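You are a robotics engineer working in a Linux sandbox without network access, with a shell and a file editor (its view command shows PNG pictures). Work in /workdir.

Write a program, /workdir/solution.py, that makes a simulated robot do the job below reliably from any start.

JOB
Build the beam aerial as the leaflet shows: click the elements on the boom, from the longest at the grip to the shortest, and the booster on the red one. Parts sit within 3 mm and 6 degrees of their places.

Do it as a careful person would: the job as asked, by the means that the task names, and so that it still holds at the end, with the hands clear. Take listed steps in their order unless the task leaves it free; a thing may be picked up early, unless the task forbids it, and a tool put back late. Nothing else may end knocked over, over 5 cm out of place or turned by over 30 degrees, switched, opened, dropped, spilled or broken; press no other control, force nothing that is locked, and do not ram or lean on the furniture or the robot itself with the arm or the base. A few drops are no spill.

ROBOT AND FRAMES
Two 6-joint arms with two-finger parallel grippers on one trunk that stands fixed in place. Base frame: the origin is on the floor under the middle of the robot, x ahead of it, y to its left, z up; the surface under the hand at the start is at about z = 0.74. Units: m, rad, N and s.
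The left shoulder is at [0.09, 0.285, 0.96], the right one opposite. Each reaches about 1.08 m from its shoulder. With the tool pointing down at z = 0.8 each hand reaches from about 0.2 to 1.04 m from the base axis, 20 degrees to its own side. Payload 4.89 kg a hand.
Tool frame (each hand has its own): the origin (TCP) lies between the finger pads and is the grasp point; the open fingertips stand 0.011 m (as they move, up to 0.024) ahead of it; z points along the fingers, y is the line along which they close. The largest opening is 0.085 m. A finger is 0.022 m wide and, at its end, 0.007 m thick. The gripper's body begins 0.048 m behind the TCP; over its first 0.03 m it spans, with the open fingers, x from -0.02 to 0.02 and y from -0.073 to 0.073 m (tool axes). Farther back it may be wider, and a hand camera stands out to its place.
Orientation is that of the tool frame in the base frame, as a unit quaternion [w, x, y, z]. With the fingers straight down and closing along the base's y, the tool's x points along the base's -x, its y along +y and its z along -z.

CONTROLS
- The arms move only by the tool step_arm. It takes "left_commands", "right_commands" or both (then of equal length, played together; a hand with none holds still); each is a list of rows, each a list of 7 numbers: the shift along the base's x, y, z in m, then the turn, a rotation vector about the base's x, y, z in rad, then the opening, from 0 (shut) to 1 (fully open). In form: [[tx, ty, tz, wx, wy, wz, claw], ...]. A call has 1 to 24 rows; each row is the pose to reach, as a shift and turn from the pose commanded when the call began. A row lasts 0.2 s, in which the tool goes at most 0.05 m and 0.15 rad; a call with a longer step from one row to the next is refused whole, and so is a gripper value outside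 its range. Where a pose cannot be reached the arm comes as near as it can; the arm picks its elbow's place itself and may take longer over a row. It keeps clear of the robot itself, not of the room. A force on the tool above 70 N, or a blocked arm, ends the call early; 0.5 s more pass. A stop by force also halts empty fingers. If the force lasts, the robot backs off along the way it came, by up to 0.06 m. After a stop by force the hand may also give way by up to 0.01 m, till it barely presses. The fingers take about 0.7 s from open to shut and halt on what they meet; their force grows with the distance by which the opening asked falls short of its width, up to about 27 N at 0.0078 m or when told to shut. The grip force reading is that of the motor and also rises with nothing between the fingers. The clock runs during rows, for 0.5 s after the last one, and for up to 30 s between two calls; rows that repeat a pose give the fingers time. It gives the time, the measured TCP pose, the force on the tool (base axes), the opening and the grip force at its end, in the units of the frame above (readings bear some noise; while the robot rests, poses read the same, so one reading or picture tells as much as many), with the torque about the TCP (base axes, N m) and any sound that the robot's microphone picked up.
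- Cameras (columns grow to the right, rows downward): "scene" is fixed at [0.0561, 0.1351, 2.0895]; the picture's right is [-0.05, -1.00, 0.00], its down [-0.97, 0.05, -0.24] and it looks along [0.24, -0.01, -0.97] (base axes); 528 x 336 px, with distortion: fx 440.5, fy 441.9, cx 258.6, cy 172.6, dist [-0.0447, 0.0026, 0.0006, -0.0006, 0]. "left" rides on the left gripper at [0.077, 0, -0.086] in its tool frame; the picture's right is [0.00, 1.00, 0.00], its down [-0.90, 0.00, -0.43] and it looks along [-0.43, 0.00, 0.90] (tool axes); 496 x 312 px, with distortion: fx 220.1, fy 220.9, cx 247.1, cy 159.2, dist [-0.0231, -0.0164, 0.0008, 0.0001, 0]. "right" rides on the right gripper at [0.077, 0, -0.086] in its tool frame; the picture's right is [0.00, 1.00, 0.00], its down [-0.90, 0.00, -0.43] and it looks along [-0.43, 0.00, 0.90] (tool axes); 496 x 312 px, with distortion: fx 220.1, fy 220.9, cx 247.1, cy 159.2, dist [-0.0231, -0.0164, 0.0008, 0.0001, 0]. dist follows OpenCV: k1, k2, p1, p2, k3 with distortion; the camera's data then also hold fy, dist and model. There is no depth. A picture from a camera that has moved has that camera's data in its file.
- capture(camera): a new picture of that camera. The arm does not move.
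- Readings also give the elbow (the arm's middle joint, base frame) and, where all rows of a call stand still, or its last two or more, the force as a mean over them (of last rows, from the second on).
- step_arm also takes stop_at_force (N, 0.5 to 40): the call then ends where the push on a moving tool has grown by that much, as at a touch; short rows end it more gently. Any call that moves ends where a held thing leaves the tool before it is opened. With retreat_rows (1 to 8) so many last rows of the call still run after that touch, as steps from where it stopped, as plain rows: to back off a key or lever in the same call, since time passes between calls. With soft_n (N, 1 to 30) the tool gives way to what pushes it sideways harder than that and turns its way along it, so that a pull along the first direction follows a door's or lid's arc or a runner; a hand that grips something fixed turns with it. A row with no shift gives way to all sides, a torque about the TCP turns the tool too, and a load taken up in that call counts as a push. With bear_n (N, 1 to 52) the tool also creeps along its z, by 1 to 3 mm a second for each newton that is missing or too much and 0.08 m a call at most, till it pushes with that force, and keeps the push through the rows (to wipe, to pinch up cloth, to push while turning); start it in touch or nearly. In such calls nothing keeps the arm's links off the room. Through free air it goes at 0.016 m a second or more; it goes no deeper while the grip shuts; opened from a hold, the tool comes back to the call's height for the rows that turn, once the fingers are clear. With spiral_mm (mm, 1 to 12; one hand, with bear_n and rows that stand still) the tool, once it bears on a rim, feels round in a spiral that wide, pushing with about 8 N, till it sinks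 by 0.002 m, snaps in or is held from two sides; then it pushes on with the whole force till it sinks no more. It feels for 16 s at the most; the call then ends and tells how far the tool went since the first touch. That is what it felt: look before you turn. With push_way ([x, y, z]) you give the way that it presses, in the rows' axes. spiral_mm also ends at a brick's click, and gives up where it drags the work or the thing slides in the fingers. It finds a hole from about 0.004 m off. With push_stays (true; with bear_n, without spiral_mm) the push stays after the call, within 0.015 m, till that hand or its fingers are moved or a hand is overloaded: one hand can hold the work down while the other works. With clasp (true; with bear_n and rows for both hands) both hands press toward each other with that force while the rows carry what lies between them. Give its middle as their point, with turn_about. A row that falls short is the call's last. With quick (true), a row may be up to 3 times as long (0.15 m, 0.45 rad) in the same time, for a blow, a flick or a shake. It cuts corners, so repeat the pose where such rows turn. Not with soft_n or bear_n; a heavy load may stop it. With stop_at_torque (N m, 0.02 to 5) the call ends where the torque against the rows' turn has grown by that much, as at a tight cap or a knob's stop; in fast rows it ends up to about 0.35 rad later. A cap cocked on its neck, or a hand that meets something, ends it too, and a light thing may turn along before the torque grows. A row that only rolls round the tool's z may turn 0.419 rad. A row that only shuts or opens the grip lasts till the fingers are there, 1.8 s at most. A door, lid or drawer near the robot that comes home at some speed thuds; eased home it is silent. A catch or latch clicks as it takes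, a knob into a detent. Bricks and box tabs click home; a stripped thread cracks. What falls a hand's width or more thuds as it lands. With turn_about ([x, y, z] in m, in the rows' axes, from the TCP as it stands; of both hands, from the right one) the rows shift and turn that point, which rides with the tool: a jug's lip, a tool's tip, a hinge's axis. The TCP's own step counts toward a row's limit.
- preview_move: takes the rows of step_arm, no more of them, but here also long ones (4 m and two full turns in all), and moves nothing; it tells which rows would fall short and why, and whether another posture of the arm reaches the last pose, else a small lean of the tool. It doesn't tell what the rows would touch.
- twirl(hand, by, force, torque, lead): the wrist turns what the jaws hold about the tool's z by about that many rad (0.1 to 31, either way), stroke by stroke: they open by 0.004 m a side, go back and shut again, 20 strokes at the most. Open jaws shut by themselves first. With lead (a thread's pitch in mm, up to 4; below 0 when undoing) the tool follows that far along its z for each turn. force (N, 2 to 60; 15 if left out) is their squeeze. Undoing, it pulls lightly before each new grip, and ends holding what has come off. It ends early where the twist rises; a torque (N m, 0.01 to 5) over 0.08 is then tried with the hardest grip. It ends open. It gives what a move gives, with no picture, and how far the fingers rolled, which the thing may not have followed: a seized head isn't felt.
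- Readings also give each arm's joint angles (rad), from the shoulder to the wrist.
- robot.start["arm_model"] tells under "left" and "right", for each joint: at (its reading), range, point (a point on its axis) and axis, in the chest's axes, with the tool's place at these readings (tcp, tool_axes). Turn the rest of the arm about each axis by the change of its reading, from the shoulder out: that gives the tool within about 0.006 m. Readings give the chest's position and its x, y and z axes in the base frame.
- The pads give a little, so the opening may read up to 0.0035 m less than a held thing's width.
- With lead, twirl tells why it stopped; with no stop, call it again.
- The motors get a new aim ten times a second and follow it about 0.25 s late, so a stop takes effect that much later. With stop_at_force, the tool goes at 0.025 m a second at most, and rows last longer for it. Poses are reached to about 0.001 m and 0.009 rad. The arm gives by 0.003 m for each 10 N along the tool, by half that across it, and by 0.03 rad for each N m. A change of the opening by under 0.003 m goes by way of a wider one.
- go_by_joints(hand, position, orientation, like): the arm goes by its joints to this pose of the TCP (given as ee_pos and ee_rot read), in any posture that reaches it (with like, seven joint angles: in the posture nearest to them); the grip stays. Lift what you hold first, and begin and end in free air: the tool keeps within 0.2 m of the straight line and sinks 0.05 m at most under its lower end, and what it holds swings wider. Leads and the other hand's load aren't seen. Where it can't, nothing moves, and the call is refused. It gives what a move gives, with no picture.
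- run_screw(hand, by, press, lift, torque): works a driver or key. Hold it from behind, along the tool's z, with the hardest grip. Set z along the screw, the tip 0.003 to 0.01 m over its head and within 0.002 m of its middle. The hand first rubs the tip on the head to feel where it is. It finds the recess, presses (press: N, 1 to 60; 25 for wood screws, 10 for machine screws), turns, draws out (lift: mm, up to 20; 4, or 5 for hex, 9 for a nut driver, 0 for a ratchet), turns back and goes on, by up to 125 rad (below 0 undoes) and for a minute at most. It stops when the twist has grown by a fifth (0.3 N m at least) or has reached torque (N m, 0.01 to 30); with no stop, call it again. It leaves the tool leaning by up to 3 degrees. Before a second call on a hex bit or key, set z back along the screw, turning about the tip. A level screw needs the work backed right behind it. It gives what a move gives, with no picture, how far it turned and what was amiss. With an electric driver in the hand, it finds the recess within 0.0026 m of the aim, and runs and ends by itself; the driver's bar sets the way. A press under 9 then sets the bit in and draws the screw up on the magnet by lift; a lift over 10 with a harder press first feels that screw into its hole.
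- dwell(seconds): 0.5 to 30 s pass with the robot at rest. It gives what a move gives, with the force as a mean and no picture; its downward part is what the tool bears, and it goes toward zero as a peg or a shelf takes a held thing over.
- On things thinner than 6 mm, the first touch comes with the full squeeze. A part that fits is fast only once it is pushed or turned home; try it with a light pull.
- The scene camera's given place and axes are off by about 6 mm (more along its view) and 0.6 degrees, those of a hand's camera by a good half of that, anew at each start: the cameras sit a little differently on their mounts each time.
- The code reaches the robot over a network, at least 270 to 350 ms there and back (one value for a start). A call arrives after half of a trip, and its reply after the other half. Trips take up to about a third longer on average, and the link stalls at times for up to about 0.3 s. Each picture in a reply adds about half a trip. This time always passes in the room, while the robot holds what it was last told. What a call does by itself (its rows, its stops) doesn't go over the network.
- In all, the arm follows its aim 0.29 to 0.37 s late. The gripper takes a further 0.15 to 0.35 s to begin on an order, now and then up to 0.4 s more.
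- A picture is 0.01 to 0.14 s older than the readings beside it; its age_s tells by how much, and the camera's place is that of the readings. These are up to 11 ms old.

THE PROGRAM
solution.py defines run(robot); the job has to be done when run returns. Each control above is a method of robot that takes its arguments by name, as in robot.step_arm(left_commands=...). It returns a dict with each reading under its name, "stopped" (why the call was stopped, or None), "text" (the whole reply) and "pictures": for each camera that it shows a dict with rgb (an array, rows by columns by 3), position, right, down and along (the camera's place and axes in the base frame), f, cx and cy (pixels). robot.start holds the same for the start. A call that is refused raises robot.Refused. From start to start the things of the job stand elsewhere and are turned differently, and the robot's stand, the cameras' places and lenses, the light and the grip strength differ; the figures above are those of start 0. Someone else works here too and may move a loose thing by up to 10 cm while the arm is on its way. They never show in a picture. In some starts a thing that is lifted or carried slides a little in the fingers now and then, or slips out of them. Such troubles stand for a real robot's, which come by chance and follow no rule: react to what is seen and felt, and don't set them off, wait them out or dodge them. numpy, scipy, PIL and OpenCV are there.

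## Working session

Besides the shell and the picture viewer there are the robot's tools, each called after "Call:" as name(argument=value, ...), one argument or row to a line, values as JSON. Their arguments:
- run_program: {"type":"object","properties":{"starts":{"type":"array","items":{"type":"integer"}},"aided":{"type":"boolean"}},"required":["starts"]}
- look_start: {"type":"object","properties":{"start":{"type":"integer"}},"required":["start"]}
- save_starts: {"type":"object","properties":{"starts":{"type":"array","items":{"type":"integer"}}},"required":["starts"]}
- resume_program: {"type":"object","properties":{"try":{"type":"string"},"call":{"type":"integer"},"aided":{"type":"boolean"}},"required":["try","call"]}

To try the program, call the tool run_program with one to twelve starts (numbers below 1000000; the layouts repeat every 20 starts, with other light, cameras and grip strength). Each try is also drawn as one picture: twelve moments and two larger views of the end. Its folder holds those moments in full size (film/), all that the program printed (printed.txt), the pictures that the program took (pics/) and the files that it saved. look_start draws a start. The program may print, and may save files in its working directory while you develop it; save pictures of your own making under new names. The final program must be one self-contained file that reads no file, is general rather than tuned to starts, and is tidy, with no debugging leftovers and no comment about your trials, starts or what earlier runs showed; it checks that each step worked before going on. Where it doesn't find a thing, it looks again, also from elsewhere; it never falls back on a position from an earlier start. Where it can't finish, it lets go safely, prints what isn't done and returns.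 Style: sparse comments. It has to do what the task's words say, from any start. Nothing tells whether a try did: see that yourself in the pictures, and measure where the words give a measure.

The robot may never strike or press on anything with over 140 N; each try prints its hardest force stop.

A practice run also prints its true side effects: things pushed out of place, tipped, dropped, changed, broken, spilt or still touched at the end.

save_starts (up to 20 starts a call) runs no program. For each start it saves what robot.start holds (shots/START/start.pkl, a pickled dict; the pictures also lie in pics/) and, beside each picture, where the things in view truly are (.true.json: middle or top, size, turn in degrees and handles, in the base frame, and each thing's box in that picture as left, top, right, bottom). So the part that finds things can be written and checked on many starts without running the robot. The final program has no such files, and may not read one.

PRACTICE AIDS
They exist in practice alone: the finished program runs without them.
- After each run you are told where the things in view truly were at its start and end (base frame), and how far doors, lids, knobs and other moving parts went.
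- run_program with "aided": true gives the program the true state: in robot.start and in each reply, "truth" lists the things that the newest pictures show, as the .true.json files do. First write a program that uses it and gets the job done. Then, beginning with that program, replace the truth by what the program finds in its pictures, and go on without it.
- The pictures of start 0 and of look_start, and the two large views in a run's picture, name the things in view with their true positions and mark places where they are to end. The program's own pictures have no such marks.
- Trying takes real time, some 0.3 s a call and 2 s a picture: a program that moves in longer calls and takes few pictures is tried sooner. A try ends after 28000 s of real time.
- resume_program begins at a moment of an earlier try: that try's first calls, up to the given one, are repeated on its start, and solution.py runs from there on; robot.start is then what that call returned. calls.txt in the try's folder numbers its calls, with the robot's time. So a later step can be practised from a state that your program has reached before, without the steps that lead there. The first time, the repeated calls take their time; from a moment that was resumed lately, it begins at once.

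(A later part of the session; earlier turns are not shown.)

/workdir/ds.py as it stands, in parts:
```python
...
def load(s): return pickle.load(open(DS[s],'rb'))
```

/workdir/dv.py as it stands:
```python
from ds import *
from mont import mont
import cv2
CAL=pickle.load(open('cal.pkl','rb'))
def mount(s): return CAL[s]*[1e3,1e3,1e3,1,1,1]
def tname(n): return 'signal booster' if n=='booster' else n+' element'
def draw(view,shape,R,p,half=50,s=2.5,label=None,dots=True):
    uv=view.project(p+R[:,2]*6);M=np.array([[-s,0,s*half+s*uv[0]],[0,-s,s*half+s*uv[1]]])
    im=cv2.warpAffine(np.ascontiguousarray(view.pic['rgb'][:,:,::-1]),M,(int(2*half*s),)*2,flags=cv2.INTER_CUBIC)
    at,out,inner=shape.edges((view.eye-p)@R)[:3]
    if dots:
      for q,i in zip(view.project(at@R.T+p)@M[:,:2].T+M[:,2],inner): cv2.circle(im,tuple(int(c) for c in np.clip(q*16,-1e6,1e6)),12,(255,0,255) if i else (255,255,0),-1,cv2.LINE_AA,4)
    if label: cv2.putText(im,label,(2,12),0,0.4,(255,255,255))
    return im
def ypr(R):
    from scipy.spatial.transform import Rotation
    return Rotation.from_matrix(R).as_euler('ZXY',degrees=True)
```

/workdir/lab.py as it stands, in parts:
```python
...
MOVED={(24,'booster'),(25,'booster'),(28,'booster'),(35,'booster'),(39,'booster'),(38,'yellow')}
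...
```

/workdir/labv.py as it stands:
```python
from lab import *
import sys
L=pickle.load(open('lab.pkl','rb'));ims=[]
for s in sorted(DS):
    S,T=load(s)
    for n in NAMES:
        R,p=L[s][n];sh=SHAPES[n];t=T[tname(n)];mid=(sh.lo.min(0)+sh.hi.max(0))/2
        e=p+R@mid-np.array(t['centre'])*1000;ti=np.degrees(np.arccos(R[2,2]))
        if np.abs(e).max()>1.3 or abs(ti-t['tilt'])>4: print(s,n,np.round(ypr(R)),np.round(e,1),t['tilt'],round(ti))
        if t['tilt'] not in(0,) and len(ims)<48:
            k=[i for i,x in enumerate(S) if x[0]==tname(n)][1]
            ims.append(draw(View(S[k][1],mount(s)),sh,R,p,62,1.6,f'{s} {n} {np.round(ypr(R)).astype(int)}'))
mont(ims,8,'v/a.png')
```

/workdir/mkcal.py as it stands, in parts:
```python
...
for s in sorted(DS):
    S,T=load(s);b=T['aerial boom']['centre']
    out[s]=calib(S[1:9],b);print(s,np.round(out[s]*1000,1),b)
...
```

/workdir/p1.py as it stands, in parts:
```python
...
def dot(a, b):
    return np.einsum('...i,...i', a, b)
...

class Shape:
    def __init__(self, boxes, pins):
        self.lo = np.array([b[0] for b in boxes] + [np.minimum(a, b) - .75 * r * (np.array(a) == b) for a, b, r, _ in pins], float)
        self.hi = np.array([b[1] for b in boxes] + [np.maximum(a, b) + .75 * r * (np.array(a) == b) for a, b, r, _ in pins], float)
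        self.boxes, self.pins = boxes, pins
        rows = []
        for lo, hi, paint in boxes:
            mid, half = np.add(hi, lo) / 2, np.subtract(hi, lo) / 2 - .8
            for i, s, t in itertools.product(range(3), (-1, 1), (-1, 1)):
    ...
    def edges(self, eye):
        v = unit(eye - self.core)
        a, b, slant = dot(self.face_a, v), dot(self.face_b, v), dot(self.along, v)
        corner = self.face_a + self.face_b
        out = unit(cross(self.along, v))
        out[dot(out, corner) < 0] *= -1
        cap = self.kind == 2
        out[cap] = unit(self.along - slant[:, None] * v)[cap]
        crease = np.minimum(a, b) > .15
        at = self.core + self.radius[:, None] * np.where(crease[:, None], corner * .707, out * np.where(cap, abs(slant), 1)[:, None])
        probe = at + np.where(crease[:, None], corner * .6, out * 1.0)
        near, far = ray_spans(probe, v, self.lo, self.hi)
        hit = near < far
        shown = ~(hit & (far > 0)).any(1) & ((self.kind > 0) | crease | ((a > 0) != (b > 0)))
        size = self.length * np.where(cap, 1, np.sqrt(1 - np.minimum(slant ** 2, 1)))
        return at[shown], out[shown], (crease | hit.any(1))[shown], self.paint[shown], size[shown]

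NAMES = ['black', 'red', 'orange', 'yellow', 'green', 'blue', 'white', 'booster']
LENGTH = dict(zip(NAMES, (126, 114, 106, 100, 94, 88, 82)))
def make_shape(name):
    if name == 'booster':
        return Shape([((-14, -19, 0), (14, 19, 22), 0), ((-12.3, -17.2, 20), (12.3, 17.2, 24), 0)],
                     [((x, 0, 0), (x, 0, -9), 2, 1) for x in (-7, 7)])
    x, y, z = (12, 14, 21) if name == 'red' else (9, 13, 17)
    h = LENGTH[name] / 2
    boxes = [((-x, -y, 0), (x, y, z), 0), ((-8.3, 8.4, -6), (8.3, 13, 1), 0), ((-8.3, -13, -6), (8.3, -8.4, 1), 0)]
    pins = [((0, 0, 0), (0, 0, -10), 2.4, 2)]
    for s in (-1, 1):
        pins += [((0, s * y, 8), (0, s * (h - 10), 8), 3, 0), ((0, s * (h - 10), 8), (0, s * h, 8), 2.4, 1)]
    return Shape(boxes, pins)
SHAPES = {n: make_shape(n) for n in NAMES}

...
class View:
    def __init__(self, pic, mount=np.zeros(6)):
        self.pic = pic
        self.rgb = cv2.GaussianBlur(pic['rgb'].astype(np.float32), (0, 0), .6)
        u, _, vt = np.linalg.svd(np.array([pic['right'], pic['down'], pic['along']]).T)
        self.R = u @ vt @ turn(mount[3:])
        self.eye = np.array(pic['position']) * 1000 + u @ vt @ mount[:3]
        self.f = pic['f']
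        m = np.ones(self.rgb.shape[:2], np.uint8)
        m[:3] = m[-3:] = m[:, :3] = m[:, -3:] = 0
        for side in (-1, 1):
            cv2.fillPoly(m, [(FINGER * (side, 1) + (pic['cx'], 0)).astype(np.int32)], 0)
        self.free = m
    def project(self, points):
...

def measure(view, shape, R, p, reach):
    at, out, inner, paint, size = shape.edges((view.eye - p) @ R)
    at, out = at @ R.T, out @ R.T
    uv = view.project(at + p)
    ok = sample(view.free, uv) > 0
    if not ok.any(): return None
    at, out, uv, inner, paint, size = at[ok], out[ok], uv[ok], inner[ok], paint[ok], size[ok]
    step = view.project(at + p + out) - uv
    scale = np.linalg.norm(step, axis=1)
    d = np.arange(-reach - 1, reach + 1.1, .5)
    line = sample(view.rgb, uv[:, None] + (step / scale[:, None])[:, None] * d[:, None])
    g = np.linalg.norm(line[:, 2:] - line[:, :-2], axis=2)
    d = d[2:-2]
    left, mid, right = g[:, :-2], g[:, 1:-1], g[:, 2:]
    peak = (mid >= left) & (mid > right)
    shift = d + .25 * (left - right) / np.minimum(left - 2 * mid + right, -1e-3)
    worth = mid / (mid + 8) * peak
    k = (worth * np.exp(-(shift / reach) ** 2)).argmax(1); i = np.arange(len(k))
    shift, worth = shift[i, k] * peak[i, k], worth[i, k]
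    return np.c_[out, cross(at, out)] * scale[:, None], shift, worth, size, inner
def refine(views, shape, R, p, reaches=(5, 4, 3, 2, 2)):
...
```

View /workdir/v/a.png

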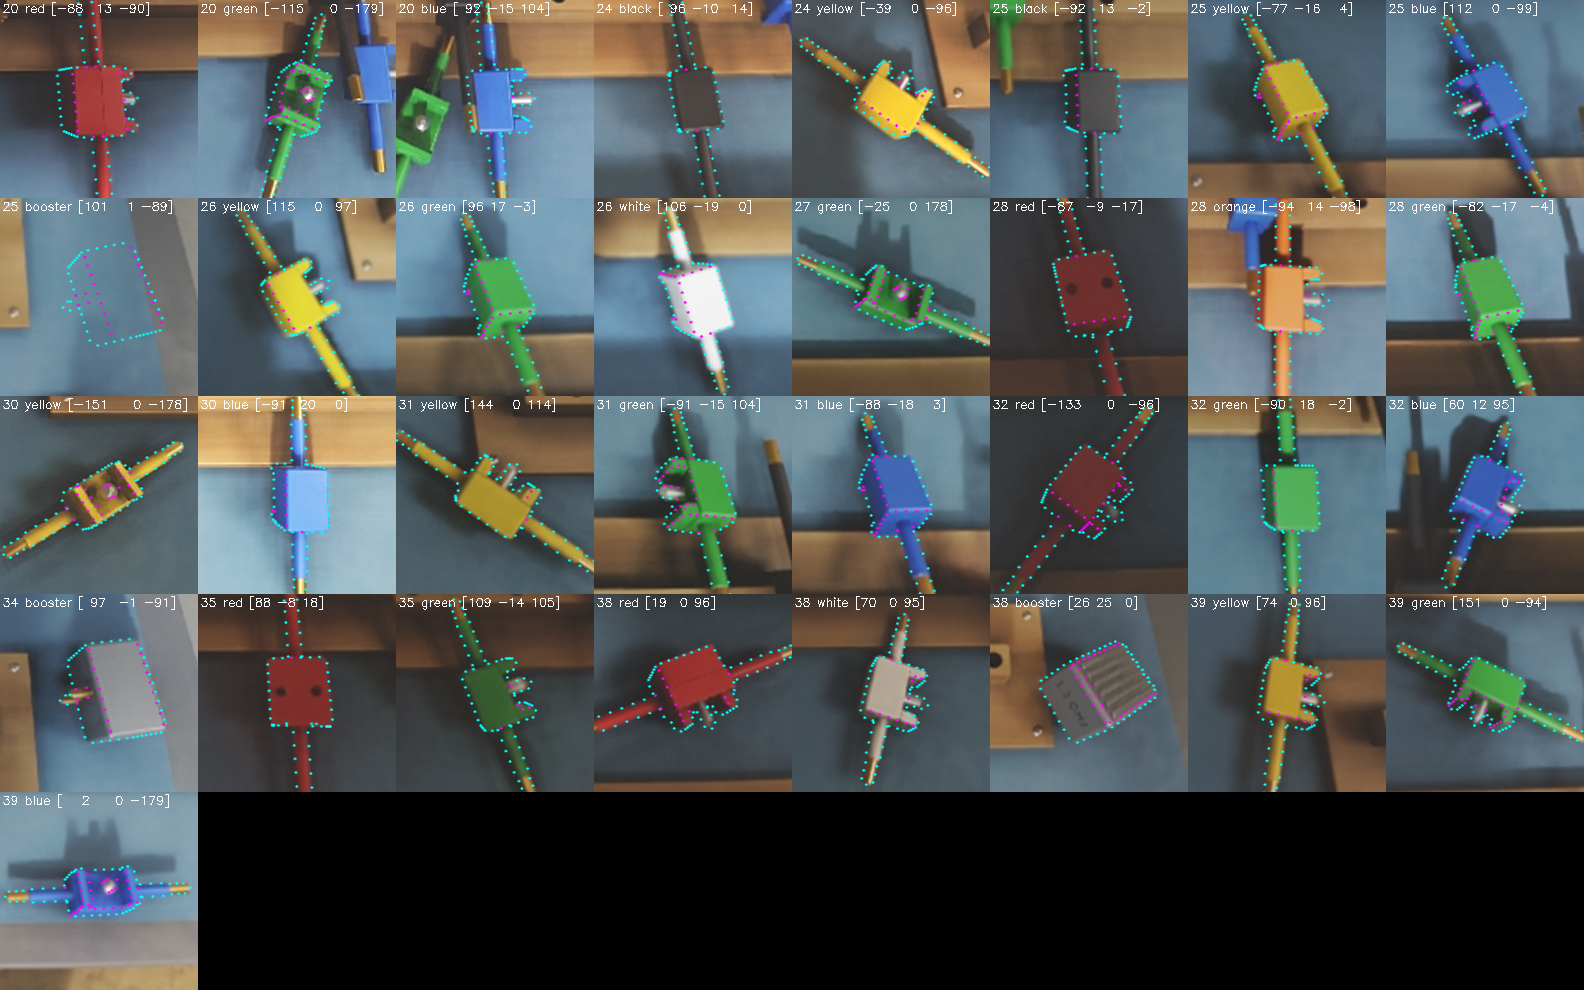

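```bash
cd /workdir && cat > dimfit.py <<'E'
from lab import *
import p1,sys
L=pickle.load(open('lab.pkl','rb'))
grp=sys.argv[1]
if grp=='booster':
    P=dict(x=14,y=19,z=22,fx=12.3,fy=17.2,fz=24,z0=0,pr=2,r=.8);names=['booster']
    def mk(n,x,y,z,fx,fy,fz,z0,pr,r): return Shape([((-x,-y,z0),(x,y,z),0),((-fx,-fy,20),(fx,fy,fz),0)],[((a,0,z0),(a,0,-9),pr,1) for a in (-7,7)])
else:
    P=dict(x=9,y=13,z=17,z0=0,cx=8.3,cy=8.4,co=13,cz=6,pr=2.4,pz=10,rr=3,tr=2.4,dl=0,r=.8);names=['red'] if grp=='red' else [n for n in NAMES[:7] if n!='red']
    if grp=='red': P.update(x=12,y=14,z=21)
    def mk(n,x,y,z,z0,cx,cy,co,cz,pr,pz,rr,tr,dl,r):
        h=LENGTH[n]/2+dl
        pins=[((0,0,z0),(0,0,-pz),pr,2)]
        for s in(-1,1): pins+=[((0,s*y,8),(0,s*(h-10),8),rr,0),((0,s*(h-10),8),(0,s*h,8),tr,1)]
        return Shape([((-x,-y,z0),(x,y,z),0),((-cx,cy,-cz),(cx,co,1),0),((-cx,-co,-cz),(cx,-cy,1),0)],pins)
src=open('p1.py').read()
exec(src[src.index('class Shape'):src.index('NAMES =')].replace("return at[shown]","self.idx=np.nonzero(shown)[0];self.at=at;return at[shown]"))
exec(src[src.index('def measure'):].replace("    at, out, uv, inner, paint, size = at[ok]","    shape.idx=shape.idx[ok]\n    at, out, uv, inner, paint, size = at[ok]").replace("    return np.c_[out","    shape.out=out@R*scale[:,None];a,b=line[i,k+1].sum(1),line[i,k+3].sum(1);shape.sg=np.tanh((a-b)/(a+b)*5)\n    return np.c_[out"))
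D=[]
for s in sorted(DS):
    S,T=load(s)
    for n in names:
        if (s,n) in MOVED: continue
        R,p=L[s][n];V=[View(x[1],mount(s)) for x in S[4:] if np.linalg.norm(np.array(x[1]['position'])*1000-p)<215]
        D.append([n,V,R,p,T[tname(n)],s])
keys=[k for k in P if k!='r']
for it in range(4):
    H=np.zeros((len(keys)+1,)*2);g=np.zeros(len(keys)+1);out=[]
    SH={n:mk(n,**P) for n in names};DSH={n:[mk(n,**{**P,k:P[k]+1e-4}) for k in keys] for n in names}
    for d in D:
        n,V,R,p,t,s=d;sh=SH[n];R,p,sc=refine(V,sh,R,p,(2,1.5));d[2:4]=R,p
        out.append((np.degrees(np.arccos(R[2,2]))-t['tilt'],t['tilt'],sc,(p+R@(sh.lo.min(0)+sh.hi.max(0))/2)[2]-t['centre'][2]*1000))
        A=[];b=[];W=[]
        for v in V:
            m=measure(v,sh,R,p,1.5)
            if m is None: continue
            K=[]
            for q in DSH[n]:
                q.edges((v.eye-p)@R);K.append(dot((q.at-sh.at)[sh.idx]/1e-4,sh.out) if q.at.shape==sh.at.shape else np.zeros(len(sh.idx)))
            A.append(np.c_[m[0],np.array(K).T,sh.sg]);b.append(m[1]);W.append(m[2]**2*m[3]/(1+(m[1]/.7)**2))
        A=np.vstack(A);b=np.concatenate(b);W=np.concatenate(W);h=A.T@(A*W[:,None]);gg=A.T@(W*b)
        H+=h[6:,6:]-h[6:,:6]@np.linalg.solve(h[:6,:6],h[:6,6:]);g+=gg[6:]-h[6:,:6]@np.linalg.solve(h[:6,:6],gg[:6])
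    x=np.linalg.solve(H+np.eye(len(g))*3,g)
    for k,e in zip(keys,x): P[k]+=e*1.3
    o=np.array(out);print({k:round(float(v),2) for k,v in P.items()},'bias',x[-1].round(2),'score',o[:,2].mean().round(1),'side err',o[(o[:,1]>80)&(o[:,1]<120),0].mean().round(1),'dz',o[o[:,1]==0,3].mean().round(2))
E
(python dimfit.py el > a.txt &  python dimfit.py red; python dimfit.py booster; wait; cat a.txt) 2>&1 | tr -d "'"
```

```text
{x: 12.08, y: 14.07, z: 22.0, z0: 1.31, cx: 8.18, cy: 8.36, co: 12.98, cz: 5.34, pr: 2.34, pz: 9.08, rr: 2.85, tr: 2.29, dl: -0.36, r: 0.8} bias 0.04 score 55.8 side err 3.6 dz -0.61
{x: 12.09, y: 14.05, z: 22.2, z0: 1.74, cx: 8.1, cy: 8.26, co: 12.96, cz: 5.13, pr: 2.34, pz: 8.42, rr: 2.83, tr: 2.28, dl: -0.48, r: 0.8} bias 0.09 score 74.9 side err -0.5 dz 0.14
{x: 12.08, y: 14.05, z: 22.22, z0: 1.81, cx: 8.06, cy: 8.24, co: 12.95, cz: 5.11, pr: 2.36, pz: 8.15, rr: 2.83, tr: 2.28, dl: -0.51, r: 0.8} bias 0.09 score 76.7 side err -1.5 dz 0.5
{x: 12.08, y: 14.05, z: 22.23, z0: 1.84, cx: 8.07, cy: 8.22, co: 12.93, cz: 5.09, pr: 2.4, pz: 7.97, rr: 2.83, tr: 2.29, dl: -0.52, r: 0.8} bias 0.09 score 76.6 side err -1.5 dz 0.65
{x: 13.81, y: 18.88, z: 22.0, fx: 12.46, fy: 17.25, fz: 23.87, z0: -0.44, pr: 1.72, r: 0.8} bias -0.08 score 41.7 side err 1.4 dz -0.27
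{x: 13.75, y: 18.81, z: 22.2, fx: 12.57, fy: 17.3, fz: 24.04, z0: -0.49, pr: 1.6, r: 0.8} bias -0.04 score 46.7 side err 0.8 dz -0.27
{x: 13.71, y: 18.77, z: 22.32, fx: 12.63, fy: 17.37, fz: 24.14, z0: -0.55, pr: 1.46, r: 0.8} bias -0.0 score 48.8 side err 0.2 dz -0.34
{x: 13.69, y: 18.75, z: 22.39, fx: 12.69, fy: 17.44, fz: 24.2, z0: -0.52, pr: 1.26, r: 0.8} bias 0.03 score 49.8 side err 0.1 dz -0.37
{x: 8.94, y: 12.87, z: 17.43, z0: 0.75, cx: 8.22, cy: 8.4, co: 12.64, cz: 5.36, pr: 2.35, pz: 9.3, rr: 2.84, tr: 2.35, dl: -0.3, r: 0.8} bias 0.01 score 66.3 side err 5.1 dz -0.98
{x: 8.91, y: 12.83, z: 17.54, z0: 1.44, cx: 8.23, cy: 8.31, co: 12.63, cz: 5.16, pr: 2.34, pz: 8.69, rr: 2.84, tr: 2.35, dl: -0.38, r: 0.8} bias 0.03 score 74.9 side err 2.7 dz -0.54
{x: 8.91, y: 12.81, z: 17.59, z0: 1.92, cx: 8.24, cy: 8.24, co: 12.64, cz: 5.11, pr: 2.36, pz: 8.27, rr: 2.84, tr: 2.35, dl: -0.41, r: 0.8} bias 0.04 score 76.4 side err 1.2 dz -0.2
{x: 8.91, y: 12.84, z: 17.58, z0: 2.01, cx: 8.24, cy: 8.18, co: 12.65, cz: 5.09, pr: 2.37, pz: 8.03, rr: 2.84, tr: 2.36, dl: -0.42, r: 0.8} bias 0.04 score 77.8 side err 0.7 dz 0.01
```

```bash
cd /workdir && python - <<'E'
s=open('p1.py').read()
a=s.index("def make_shape");b=s.index("SHAPES =")
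s=s[:a]+'''def make_shape(name):
    if name == 'booster':
        return Shape([((-13.8, -18.8, 0), (13.8, 18.8, 22.4), 0), ((-12.6, -17.4, 20), (12.6, 17.4, 24.2), 0)],
                     [((x, 0, 0), (x, 0, -8.7), 1.8, 1) for x in (-7, 7)])
    x, y, z = (12, 14, 20.1) if name == 'red' else (8.9, 12.9, 15.7)
    end = LENGTH[name] / 2 - .4
    boxes = [((-x, -y, 0), (x, y, z), 0), ((-8.2, 8.2, -7.1), (8.2, 12.7, 1), 0), ((-8.2, -12.7, -7.1), (8.2, -8.2, 1), 0)]
    pins = [((0, 0, 0), (0, 0, -10.3), 2.4, 2)]
    for s in (-1, 1):
        pins += [((0, s * y, 6), (0, s * (end - 10), 6), 2.85, 0), ((0, s * (end - 10), 6), (0, s * end, 6), 2.35, 1)]
    return Shape(boxes, pins)
'''+s[b:]
open('p1.py','w').write(s)
E
time python lab.py >/dev/null; python labv.py
cat > colst.py <<'E'
from lab import *
L=pickle.load(open('lab.pkl','rb'))
def sil(view,shape,R,p,paint):
    m=np.zeros(view.free.shape,np.uint8)
    pa=[b[2] for b in shape.boxes]+[b[3] for b in shape.pins]
    for lo,hi,q in zip(shape.lo,shape.hi,pa):
        if paint is not None and q!=paint: continue
        P=np.array(list(itertools.product(*zip(lo,hi))))@R.T+p
        cv2.fillConvexPoly(m,cv2.convexHull(np.clip(view.project(P)*8,-9e3,9e3).astype(np.int32)),1,8,3)
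    return m
def patch(view,x,y,z):
    P=np.array([[a,b,z] for a in np.arange(*x,2.) for b in np.arange(*y,2.)]);m=np.zeros(view.free.shape,np.uint8)
    uv=np.round(view.project(P)).astype(int);ok=(uv>=0).all(1)&(uv[:,0]<496)&(uv[:,1]<312);m[uv[ok,1],uv[ok,0]]=1;return m
rows=[];K=np.ones((3,3),np.uint8);rng=np.random.default_rng(0)
for s in sorted(DS):
    S,T=load(s);bx,by,_=np.array(T['aerial boom']['centre'])*1000
    for k,x in enumerate(S[:9]):
        v=View(x[1],mount(s));M={};al=0
        for n in NAMES:
            M[n]=cv2.erode(sil(v,SHAPES[n],*L[s][n],0),K);al=al|sil(v,SHAPES[n],*L[s][n],None)
        M['gold']=0
        for n in NAMES[:7]: M['gold']=M['gold']|sil(v,SHAPES[n],*L[s][n],1)
        M['gold']=cv2.erode(M['gold'],K)
        free=1-cv2.dilate(al,np.ones((7,7),np.uint8))
        M['mat']=(patch(v,(bx-105,bx-40),(by-290,by+230),740)|patch(v,(bx-260,bx-205),(by-290,by+230),740))&free
        M['wood']=patch(v,(bx-190,bx-130),(by-235,by+190),746)&free
        M['boom']=patch(v,(bx-6,bx+6),(by-195,by+140),779)&free
        M['table']=patch(v,(bx-200,bx),(by+280,by+400),740)&free
        for n,m in M.items():
            px=v.rgb[(m&v.free)>0]
            if len(px)>3: rows.append((s,k,n,px[rng.integers(len(px),size=200)]))
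        lo=np.percentile(v.rgb.reshape(-1,3),0.5,axis=0)
        if k in(1,3): print(s,k,'lo',lo.round(),'mean',v.rgb.mean((0,1)).round(),'finger',np.median(v.rgb[285:310,40:80].reshape(-1,3),0).round(),*[f'{n} {np.percentile(v.rgb[M[n]&v.free>0],70,axis=0).round()}' for n in('mat','wood','boom')])
pickle.dump(rows,open('col.pkl','wb'))
E
python colst.py | tr -d .
```

```text
24 booster [93. -1.  1.] [ 0.8 -1.  -3.1] 0 1
26 black [12. -0. -4.] [0.  0.7 0.4] 0 4
26 yellow [115.  -0.  90.] [-0.5  0.6 -1.4] 90 90
28 booster [56. -0. -1.] [ 0.5 -0.5 -2.6] 0 1
30 blue [-91.  19.   1.] [ 0.   0.6 -1.7] 19 19
34 booster [ 96.  -1. -91.] [ 0.2 -0.4 -1.5] 90 91
35 green [110. -14. 101.] [ 0.   0.1 -1.3] 100 101
35 booster [-106.   -0.   -2.] [ 1.1 -1.8 -3.8] 0 2
20 1 lo [42 40 39] mean [92 91 91] finger [44 42 43] mat [107 136 156] wood [149 113  80] boom [168 158 153]
20 3 lo [45 42 43] mean [116 116 116] finger [48 45 46] mat [111 142 164] wood [155 116  80] boom [159 149 144]
24 1 lo [52 48 44] mean [102  95  88] finger [64 59 55] mat [106 128 144] wood [158 112  76] boom [194 175 159]
24 3 lo [54 50 47] mean [125 117 109] finger [62 57 54] mat [115 139 156] wood [175 123  82] boom [206 187 170]
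25 1 lo [38 38 37] mean [91 93 94] finger [40 40 39] mat [ 91 120 139] wood [136 107  78] boom [154 150 145]
25 3 lo [37 37 36] mean [101 105 104] finger [39 39 39] mat [ 94 125 142] wood [145 116  78] boom [134 130 124]
26 1 lo [47 48 47] mean [ 95 102 104] finger [50 51 51] mat [113 155 180] wood [172 148 108] boom [189 190 187]
26 3 lo [46 47 47] mean [116 124 125] finger [49 50 49] mat [114 157 181] wood [166 139  97] boom [173 174 173]
27 1 lo [45 44 43] mean [91 94 89] finger [51 50 49] mat [107 141 154] wood [173 143  94] boom [190 185 171]
27 3 lo [38 38 36] mean [ 99 102  94] finger [44 43 42] mat [ 91 121 133] wood [148 121  77] boom [150 147 135]
28 1 lo [48 45 42] mean [100  97  96] finger [52 48 46] mat [130 159 178] wood [162 118  81] boom [199 183 175]
28 3 lo [45 41 39] mean [115 112 109] finger [47 43 42] mat [121 147 165] wood [164 125  85] boom [180 166 159]
30 1 lo [50 47 45] mean [115 115 110] finger [51 49 47] mat [139 168 180] wood [184 148  97] boom [203 191 177]
30 3 lo [49 47 45] mean [138 140 132] finger [51 48 47] mat [149 179 192] wood [202 162 105] boom [201 190 175]
31 1 lo [40 40 39] mean [97 99 96] finger [41 40 40] mat [114 144 157] wood [158 128  87] boom [171 164 153]
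31 3 lo [40 40 39] mean [118 122 117] finger [41 40 40] mat [117 148 162] wood [162 129  84] boom [157 151 140]
32 1 lo [44 43 41] mean [83 87 85] finger [52 51 50] mat [101 138 156] wood [140 108  72] boom [158 155 146]
32 3 lo [44 42 41] mean [ 99 104 102] finger [47 46 45] mat [103 141 158] wood [150 120  80] boom [165 162 153]
34 1 lo [42 41 39] mean [ 94 100 105] finger [46 45 45] mat [116 149 170] wood [147 122  89] boom [178 176 173]
34 3 lo [46 46 44] mean [125 132 134] finger [48 47 47] mat [126 162 184] wood [166 138  98] boom [184 183 181]
35 1 lo [46 41 38] mean [111 103  96] finger [55 49 46] mat [115 137 146] wood [114  79  54] boom [188 169 154]
35 3 lo [47 42 38] mean [124 117 107] finger [58 52 48] mat [132 152 160] wood [154 111  70] boom [182 163 148]
38 1 lo [39 38 37] mean [82 78 74] finger [40 39 39] mat [ 82  98 108] wood [124  89  62] boom [147 135 120]
38 3 lo [40 39 38] mean [98 95 89] finger [41 40 40] mat [ 94 116 129] wood [138  99  64] boom [134 120 104]
39 1 lo [48 45 43] mean [105 101  96] finger [49 45 44] mat [109 135 151] wood [150 108  76] boom [182 166 154]
39 3 lo [46 43 41] mean [120 116 110] finger [49 45 44] mat [114 142 156] wood [173 131  85] boom [166 152 140]
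real	1m36.932s
user	3m0.954s
sys	0m0.671s
```

```bash
cd /workdir && cat > colp.py <<'E'
from lab import *
rows=pickle.load(open('col.pkl','rb'))
LO={};WB={}
for s in DS:
    S,T=load(s)
    for k in range(9):
        im=cv2.GaussianBlur(S[k][1]['rgb'].astype(np.float32),(0,0),.6);LO[s,k]=np.percentile(im.mean(2),.5)
    px=np.vstack([r[3] for r in rows if r[0]==s and r[2]=='boom' and r[1]>0]);px=px[px.sum(1)>np.median(px.sum(1))]
    w=np.median(px/px.mean(1)[:,None],0);WB[s]=w
def feat(px,s,k):
    c=np.maximum(px/WB[s]-.7*LO[s,k],1);t=c.sum(1)
    return np.c_[(c[:,0]-c[:,2])/t,(c[:,1]*2-c[:,0]-c[:,2])/t/2,np.log(t/3)]
F={}
for s,k,n,px in rows:
    if k: F.setdefault(n,[]).append(feat(px,s,k))
F={n:np.vstack(f) for n,f in F.items()}
if __name__=='__main__':
    col=dict(black=(0,0,0),red=(0,0,255),orange=(0,128,255),yellow=(0,220,220),green=(0,200,0),blue=(255,0,0),white=(255,255,255),booster=(255,0,255),gold=(128,255,200),mat=(255,220,0),wood=(40,70,110),boom=(190,190,190),table=(120,60,120))
    ims=[np.full((560,800,3),128,np.uint8) for _ in range(3)]
    al=[(n,f) for n in F for f in F[n][::6]];np.random.shuffle(al)
    for n,f in al:
        cv2.circle(ims[0],(int(380+f[0]*560),int(350-f[1]*560)),0,col[n],-1)
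        cv2.circle(ims[1],(int(380+f[0]*560),int((5.6-f[2])*170)),0,col[n],-1)
    cv2.imwrite('v/a.png',np.hstack(ims[:2]))
    for n,f in F.items(): print(n,np.median(f,0).round(3),f.std(0).round(3),np.percentile(f[:,2],[2,98]).round(2))
E
python colp.py
```

```text
black [-0.023 -0.011  3.438] [0.078 0.01  0.444] [2.64 4.42]
red [ 0.528 -0.261  3.918] [0.117 0.052 0.358] [2.9  4.38]
orange [ 0.417 -0.031  4.627] [0.124 0.068 0.405] [3.38 5.  ]
yellow [0.395 0.1   4.39 ] [0.067 0.04  0.351] [3.44 4.83]
green [-0.033  0.346  4.127] [0.047 0.102 0.51 ] [2.83 4.76]
blue [-0.447 -0.093  4.42 ] [0.119 0.049 0.475] [3.13 5.07]
white [3.000e-03 1.000e-03 4.977e+00] [0.039 0.007 0.421] [3.71 5.37]
gold [0.246 0.026 4.292] [0.117 0.034 0.378] [3.49 5.01]
mat [-0.201  0.01   4.448] [0.029 0.008 0.46 ] [3.25 4.95]
wood [ 0.241 -0.006  4.119] [0.05  0.021 0.547] [2.9  4.86]
boom [2.000e-03 0.000e+00 4.898e+00] [0.013 0.003 0.297] [3.89 5.17]
table [-2.400e-02 -2.000e-03  3.875e+00] [0.015 0.005 0.433] [3.06 4.65]
booster [-2.900e-02 -1.000e-03  4.338e+00] [0.051 0.005 0.467] [3.32 5.12]
```

View /workdir/v/a.png

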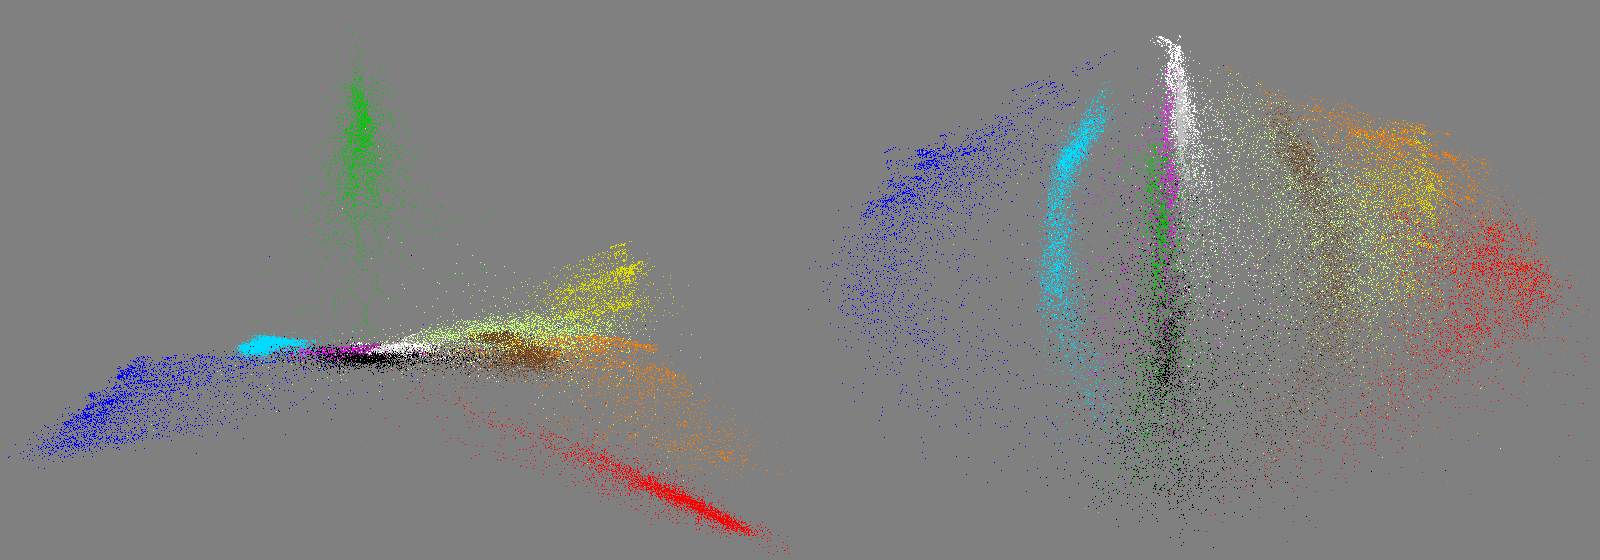

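```bash
cd /workdir && cat > colfit.py <<'E'
from colp import *
for n,f in F.items():
    w=np.ones(len(f))
    for _ in range(20):
        m=np.average(f,0,w);C=np.cov(f.T,aweights=w);d=dot((f-m)@np.linalg.inv(C),f-m);w=1/(1+d/12)
    # L, then u | L, then v | u, L
    a=C[0,2]/C[2,2];su=np.sqrt(C[0,0]-a*C[0,2]);b=np.linalg.solve(C[np.ix_([0,2],[0,2])],C[1,[0,2]]);sv=np.sqrt(C[1,1]-b@C[1,[0,2]])
    print(n,m.round(3),'sL',np.sqrt(C[2,2]).round(2),'u/L',a.round(3),'su',su.round(3),'v/u,L',b.round(3),'sv',sv.round(3))
E
python colfit.py
```

```text
black [-0.02  -0.012  3.461] sL 0.42 u/L -0.01 su 0.068 v/u,L [-0.008  0.009] sv 0.008
red [ 0.52  -0.26   3.873] sL 0.31 u/L 0.124 su 0.089 v/u,L [-0.445  0.013] sv 0.013
orange [ 0.414 -0.047  4.551] sL 0.34 u/L -0.215 su 0.083 v/u,L [-0.069  0.155] sv 0.027
yellow [0.389 0.103 4.326] sL 0.32 u/L 0.031 su 0.057 v/u,L [0.24 0.09] sv 0.017
green [-0.031  0.344  4.046] sL 0.46 u/L -0.001 su 0.036 v/u,L [-0.156 -0.001] sv 0.089
blue [-0.437 -0.092  4.338] sL 0.42 u/L 0.073 su 0.095 v/u,L [0.218 0.071] sv 0.022
white [8.000e-03 1.000e-03 4.949e+00] sL 0.33 u/L -0.058 su 0.022 v/u,L [ 0.059 -0.001] sv 0.004
gold [0.241 0.026 4.308] sL 0.35 u/L -0.129 su 0.091 v/u,L [0.077 0.031] sv 0.023
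mat [-0.199  0.009  4.371] sL 0.41 u/L 0.026 su 0.024 v/u,L [0.044 0.01 ] sv 0.006
wood [ 2.410e-01 -3.000e-03  4.116e+00] sL 0.5 u/L -0.018 su 0.042 v/u,L [-0.07   0.034] sv 0.01
boom [3.000e-03 0.000e+00 4.882e+00] sL 0.2 u/L -0.021 su 0.007 v/u,L [ 0.043 -0.002] sv 0.002
table [-2.400e-02 -2.000e-03  3.912e+00] sL 0.41 u/L -0.016 su 0.013 v/u,L [0.121 0.001] sv 0.005
booster [-4.100e-02 -1.000e-03  4.348e+00] sL 0.43 u/L 0.039 su 0.037 v/u,L [0.028 0.002] sv 0.004
```

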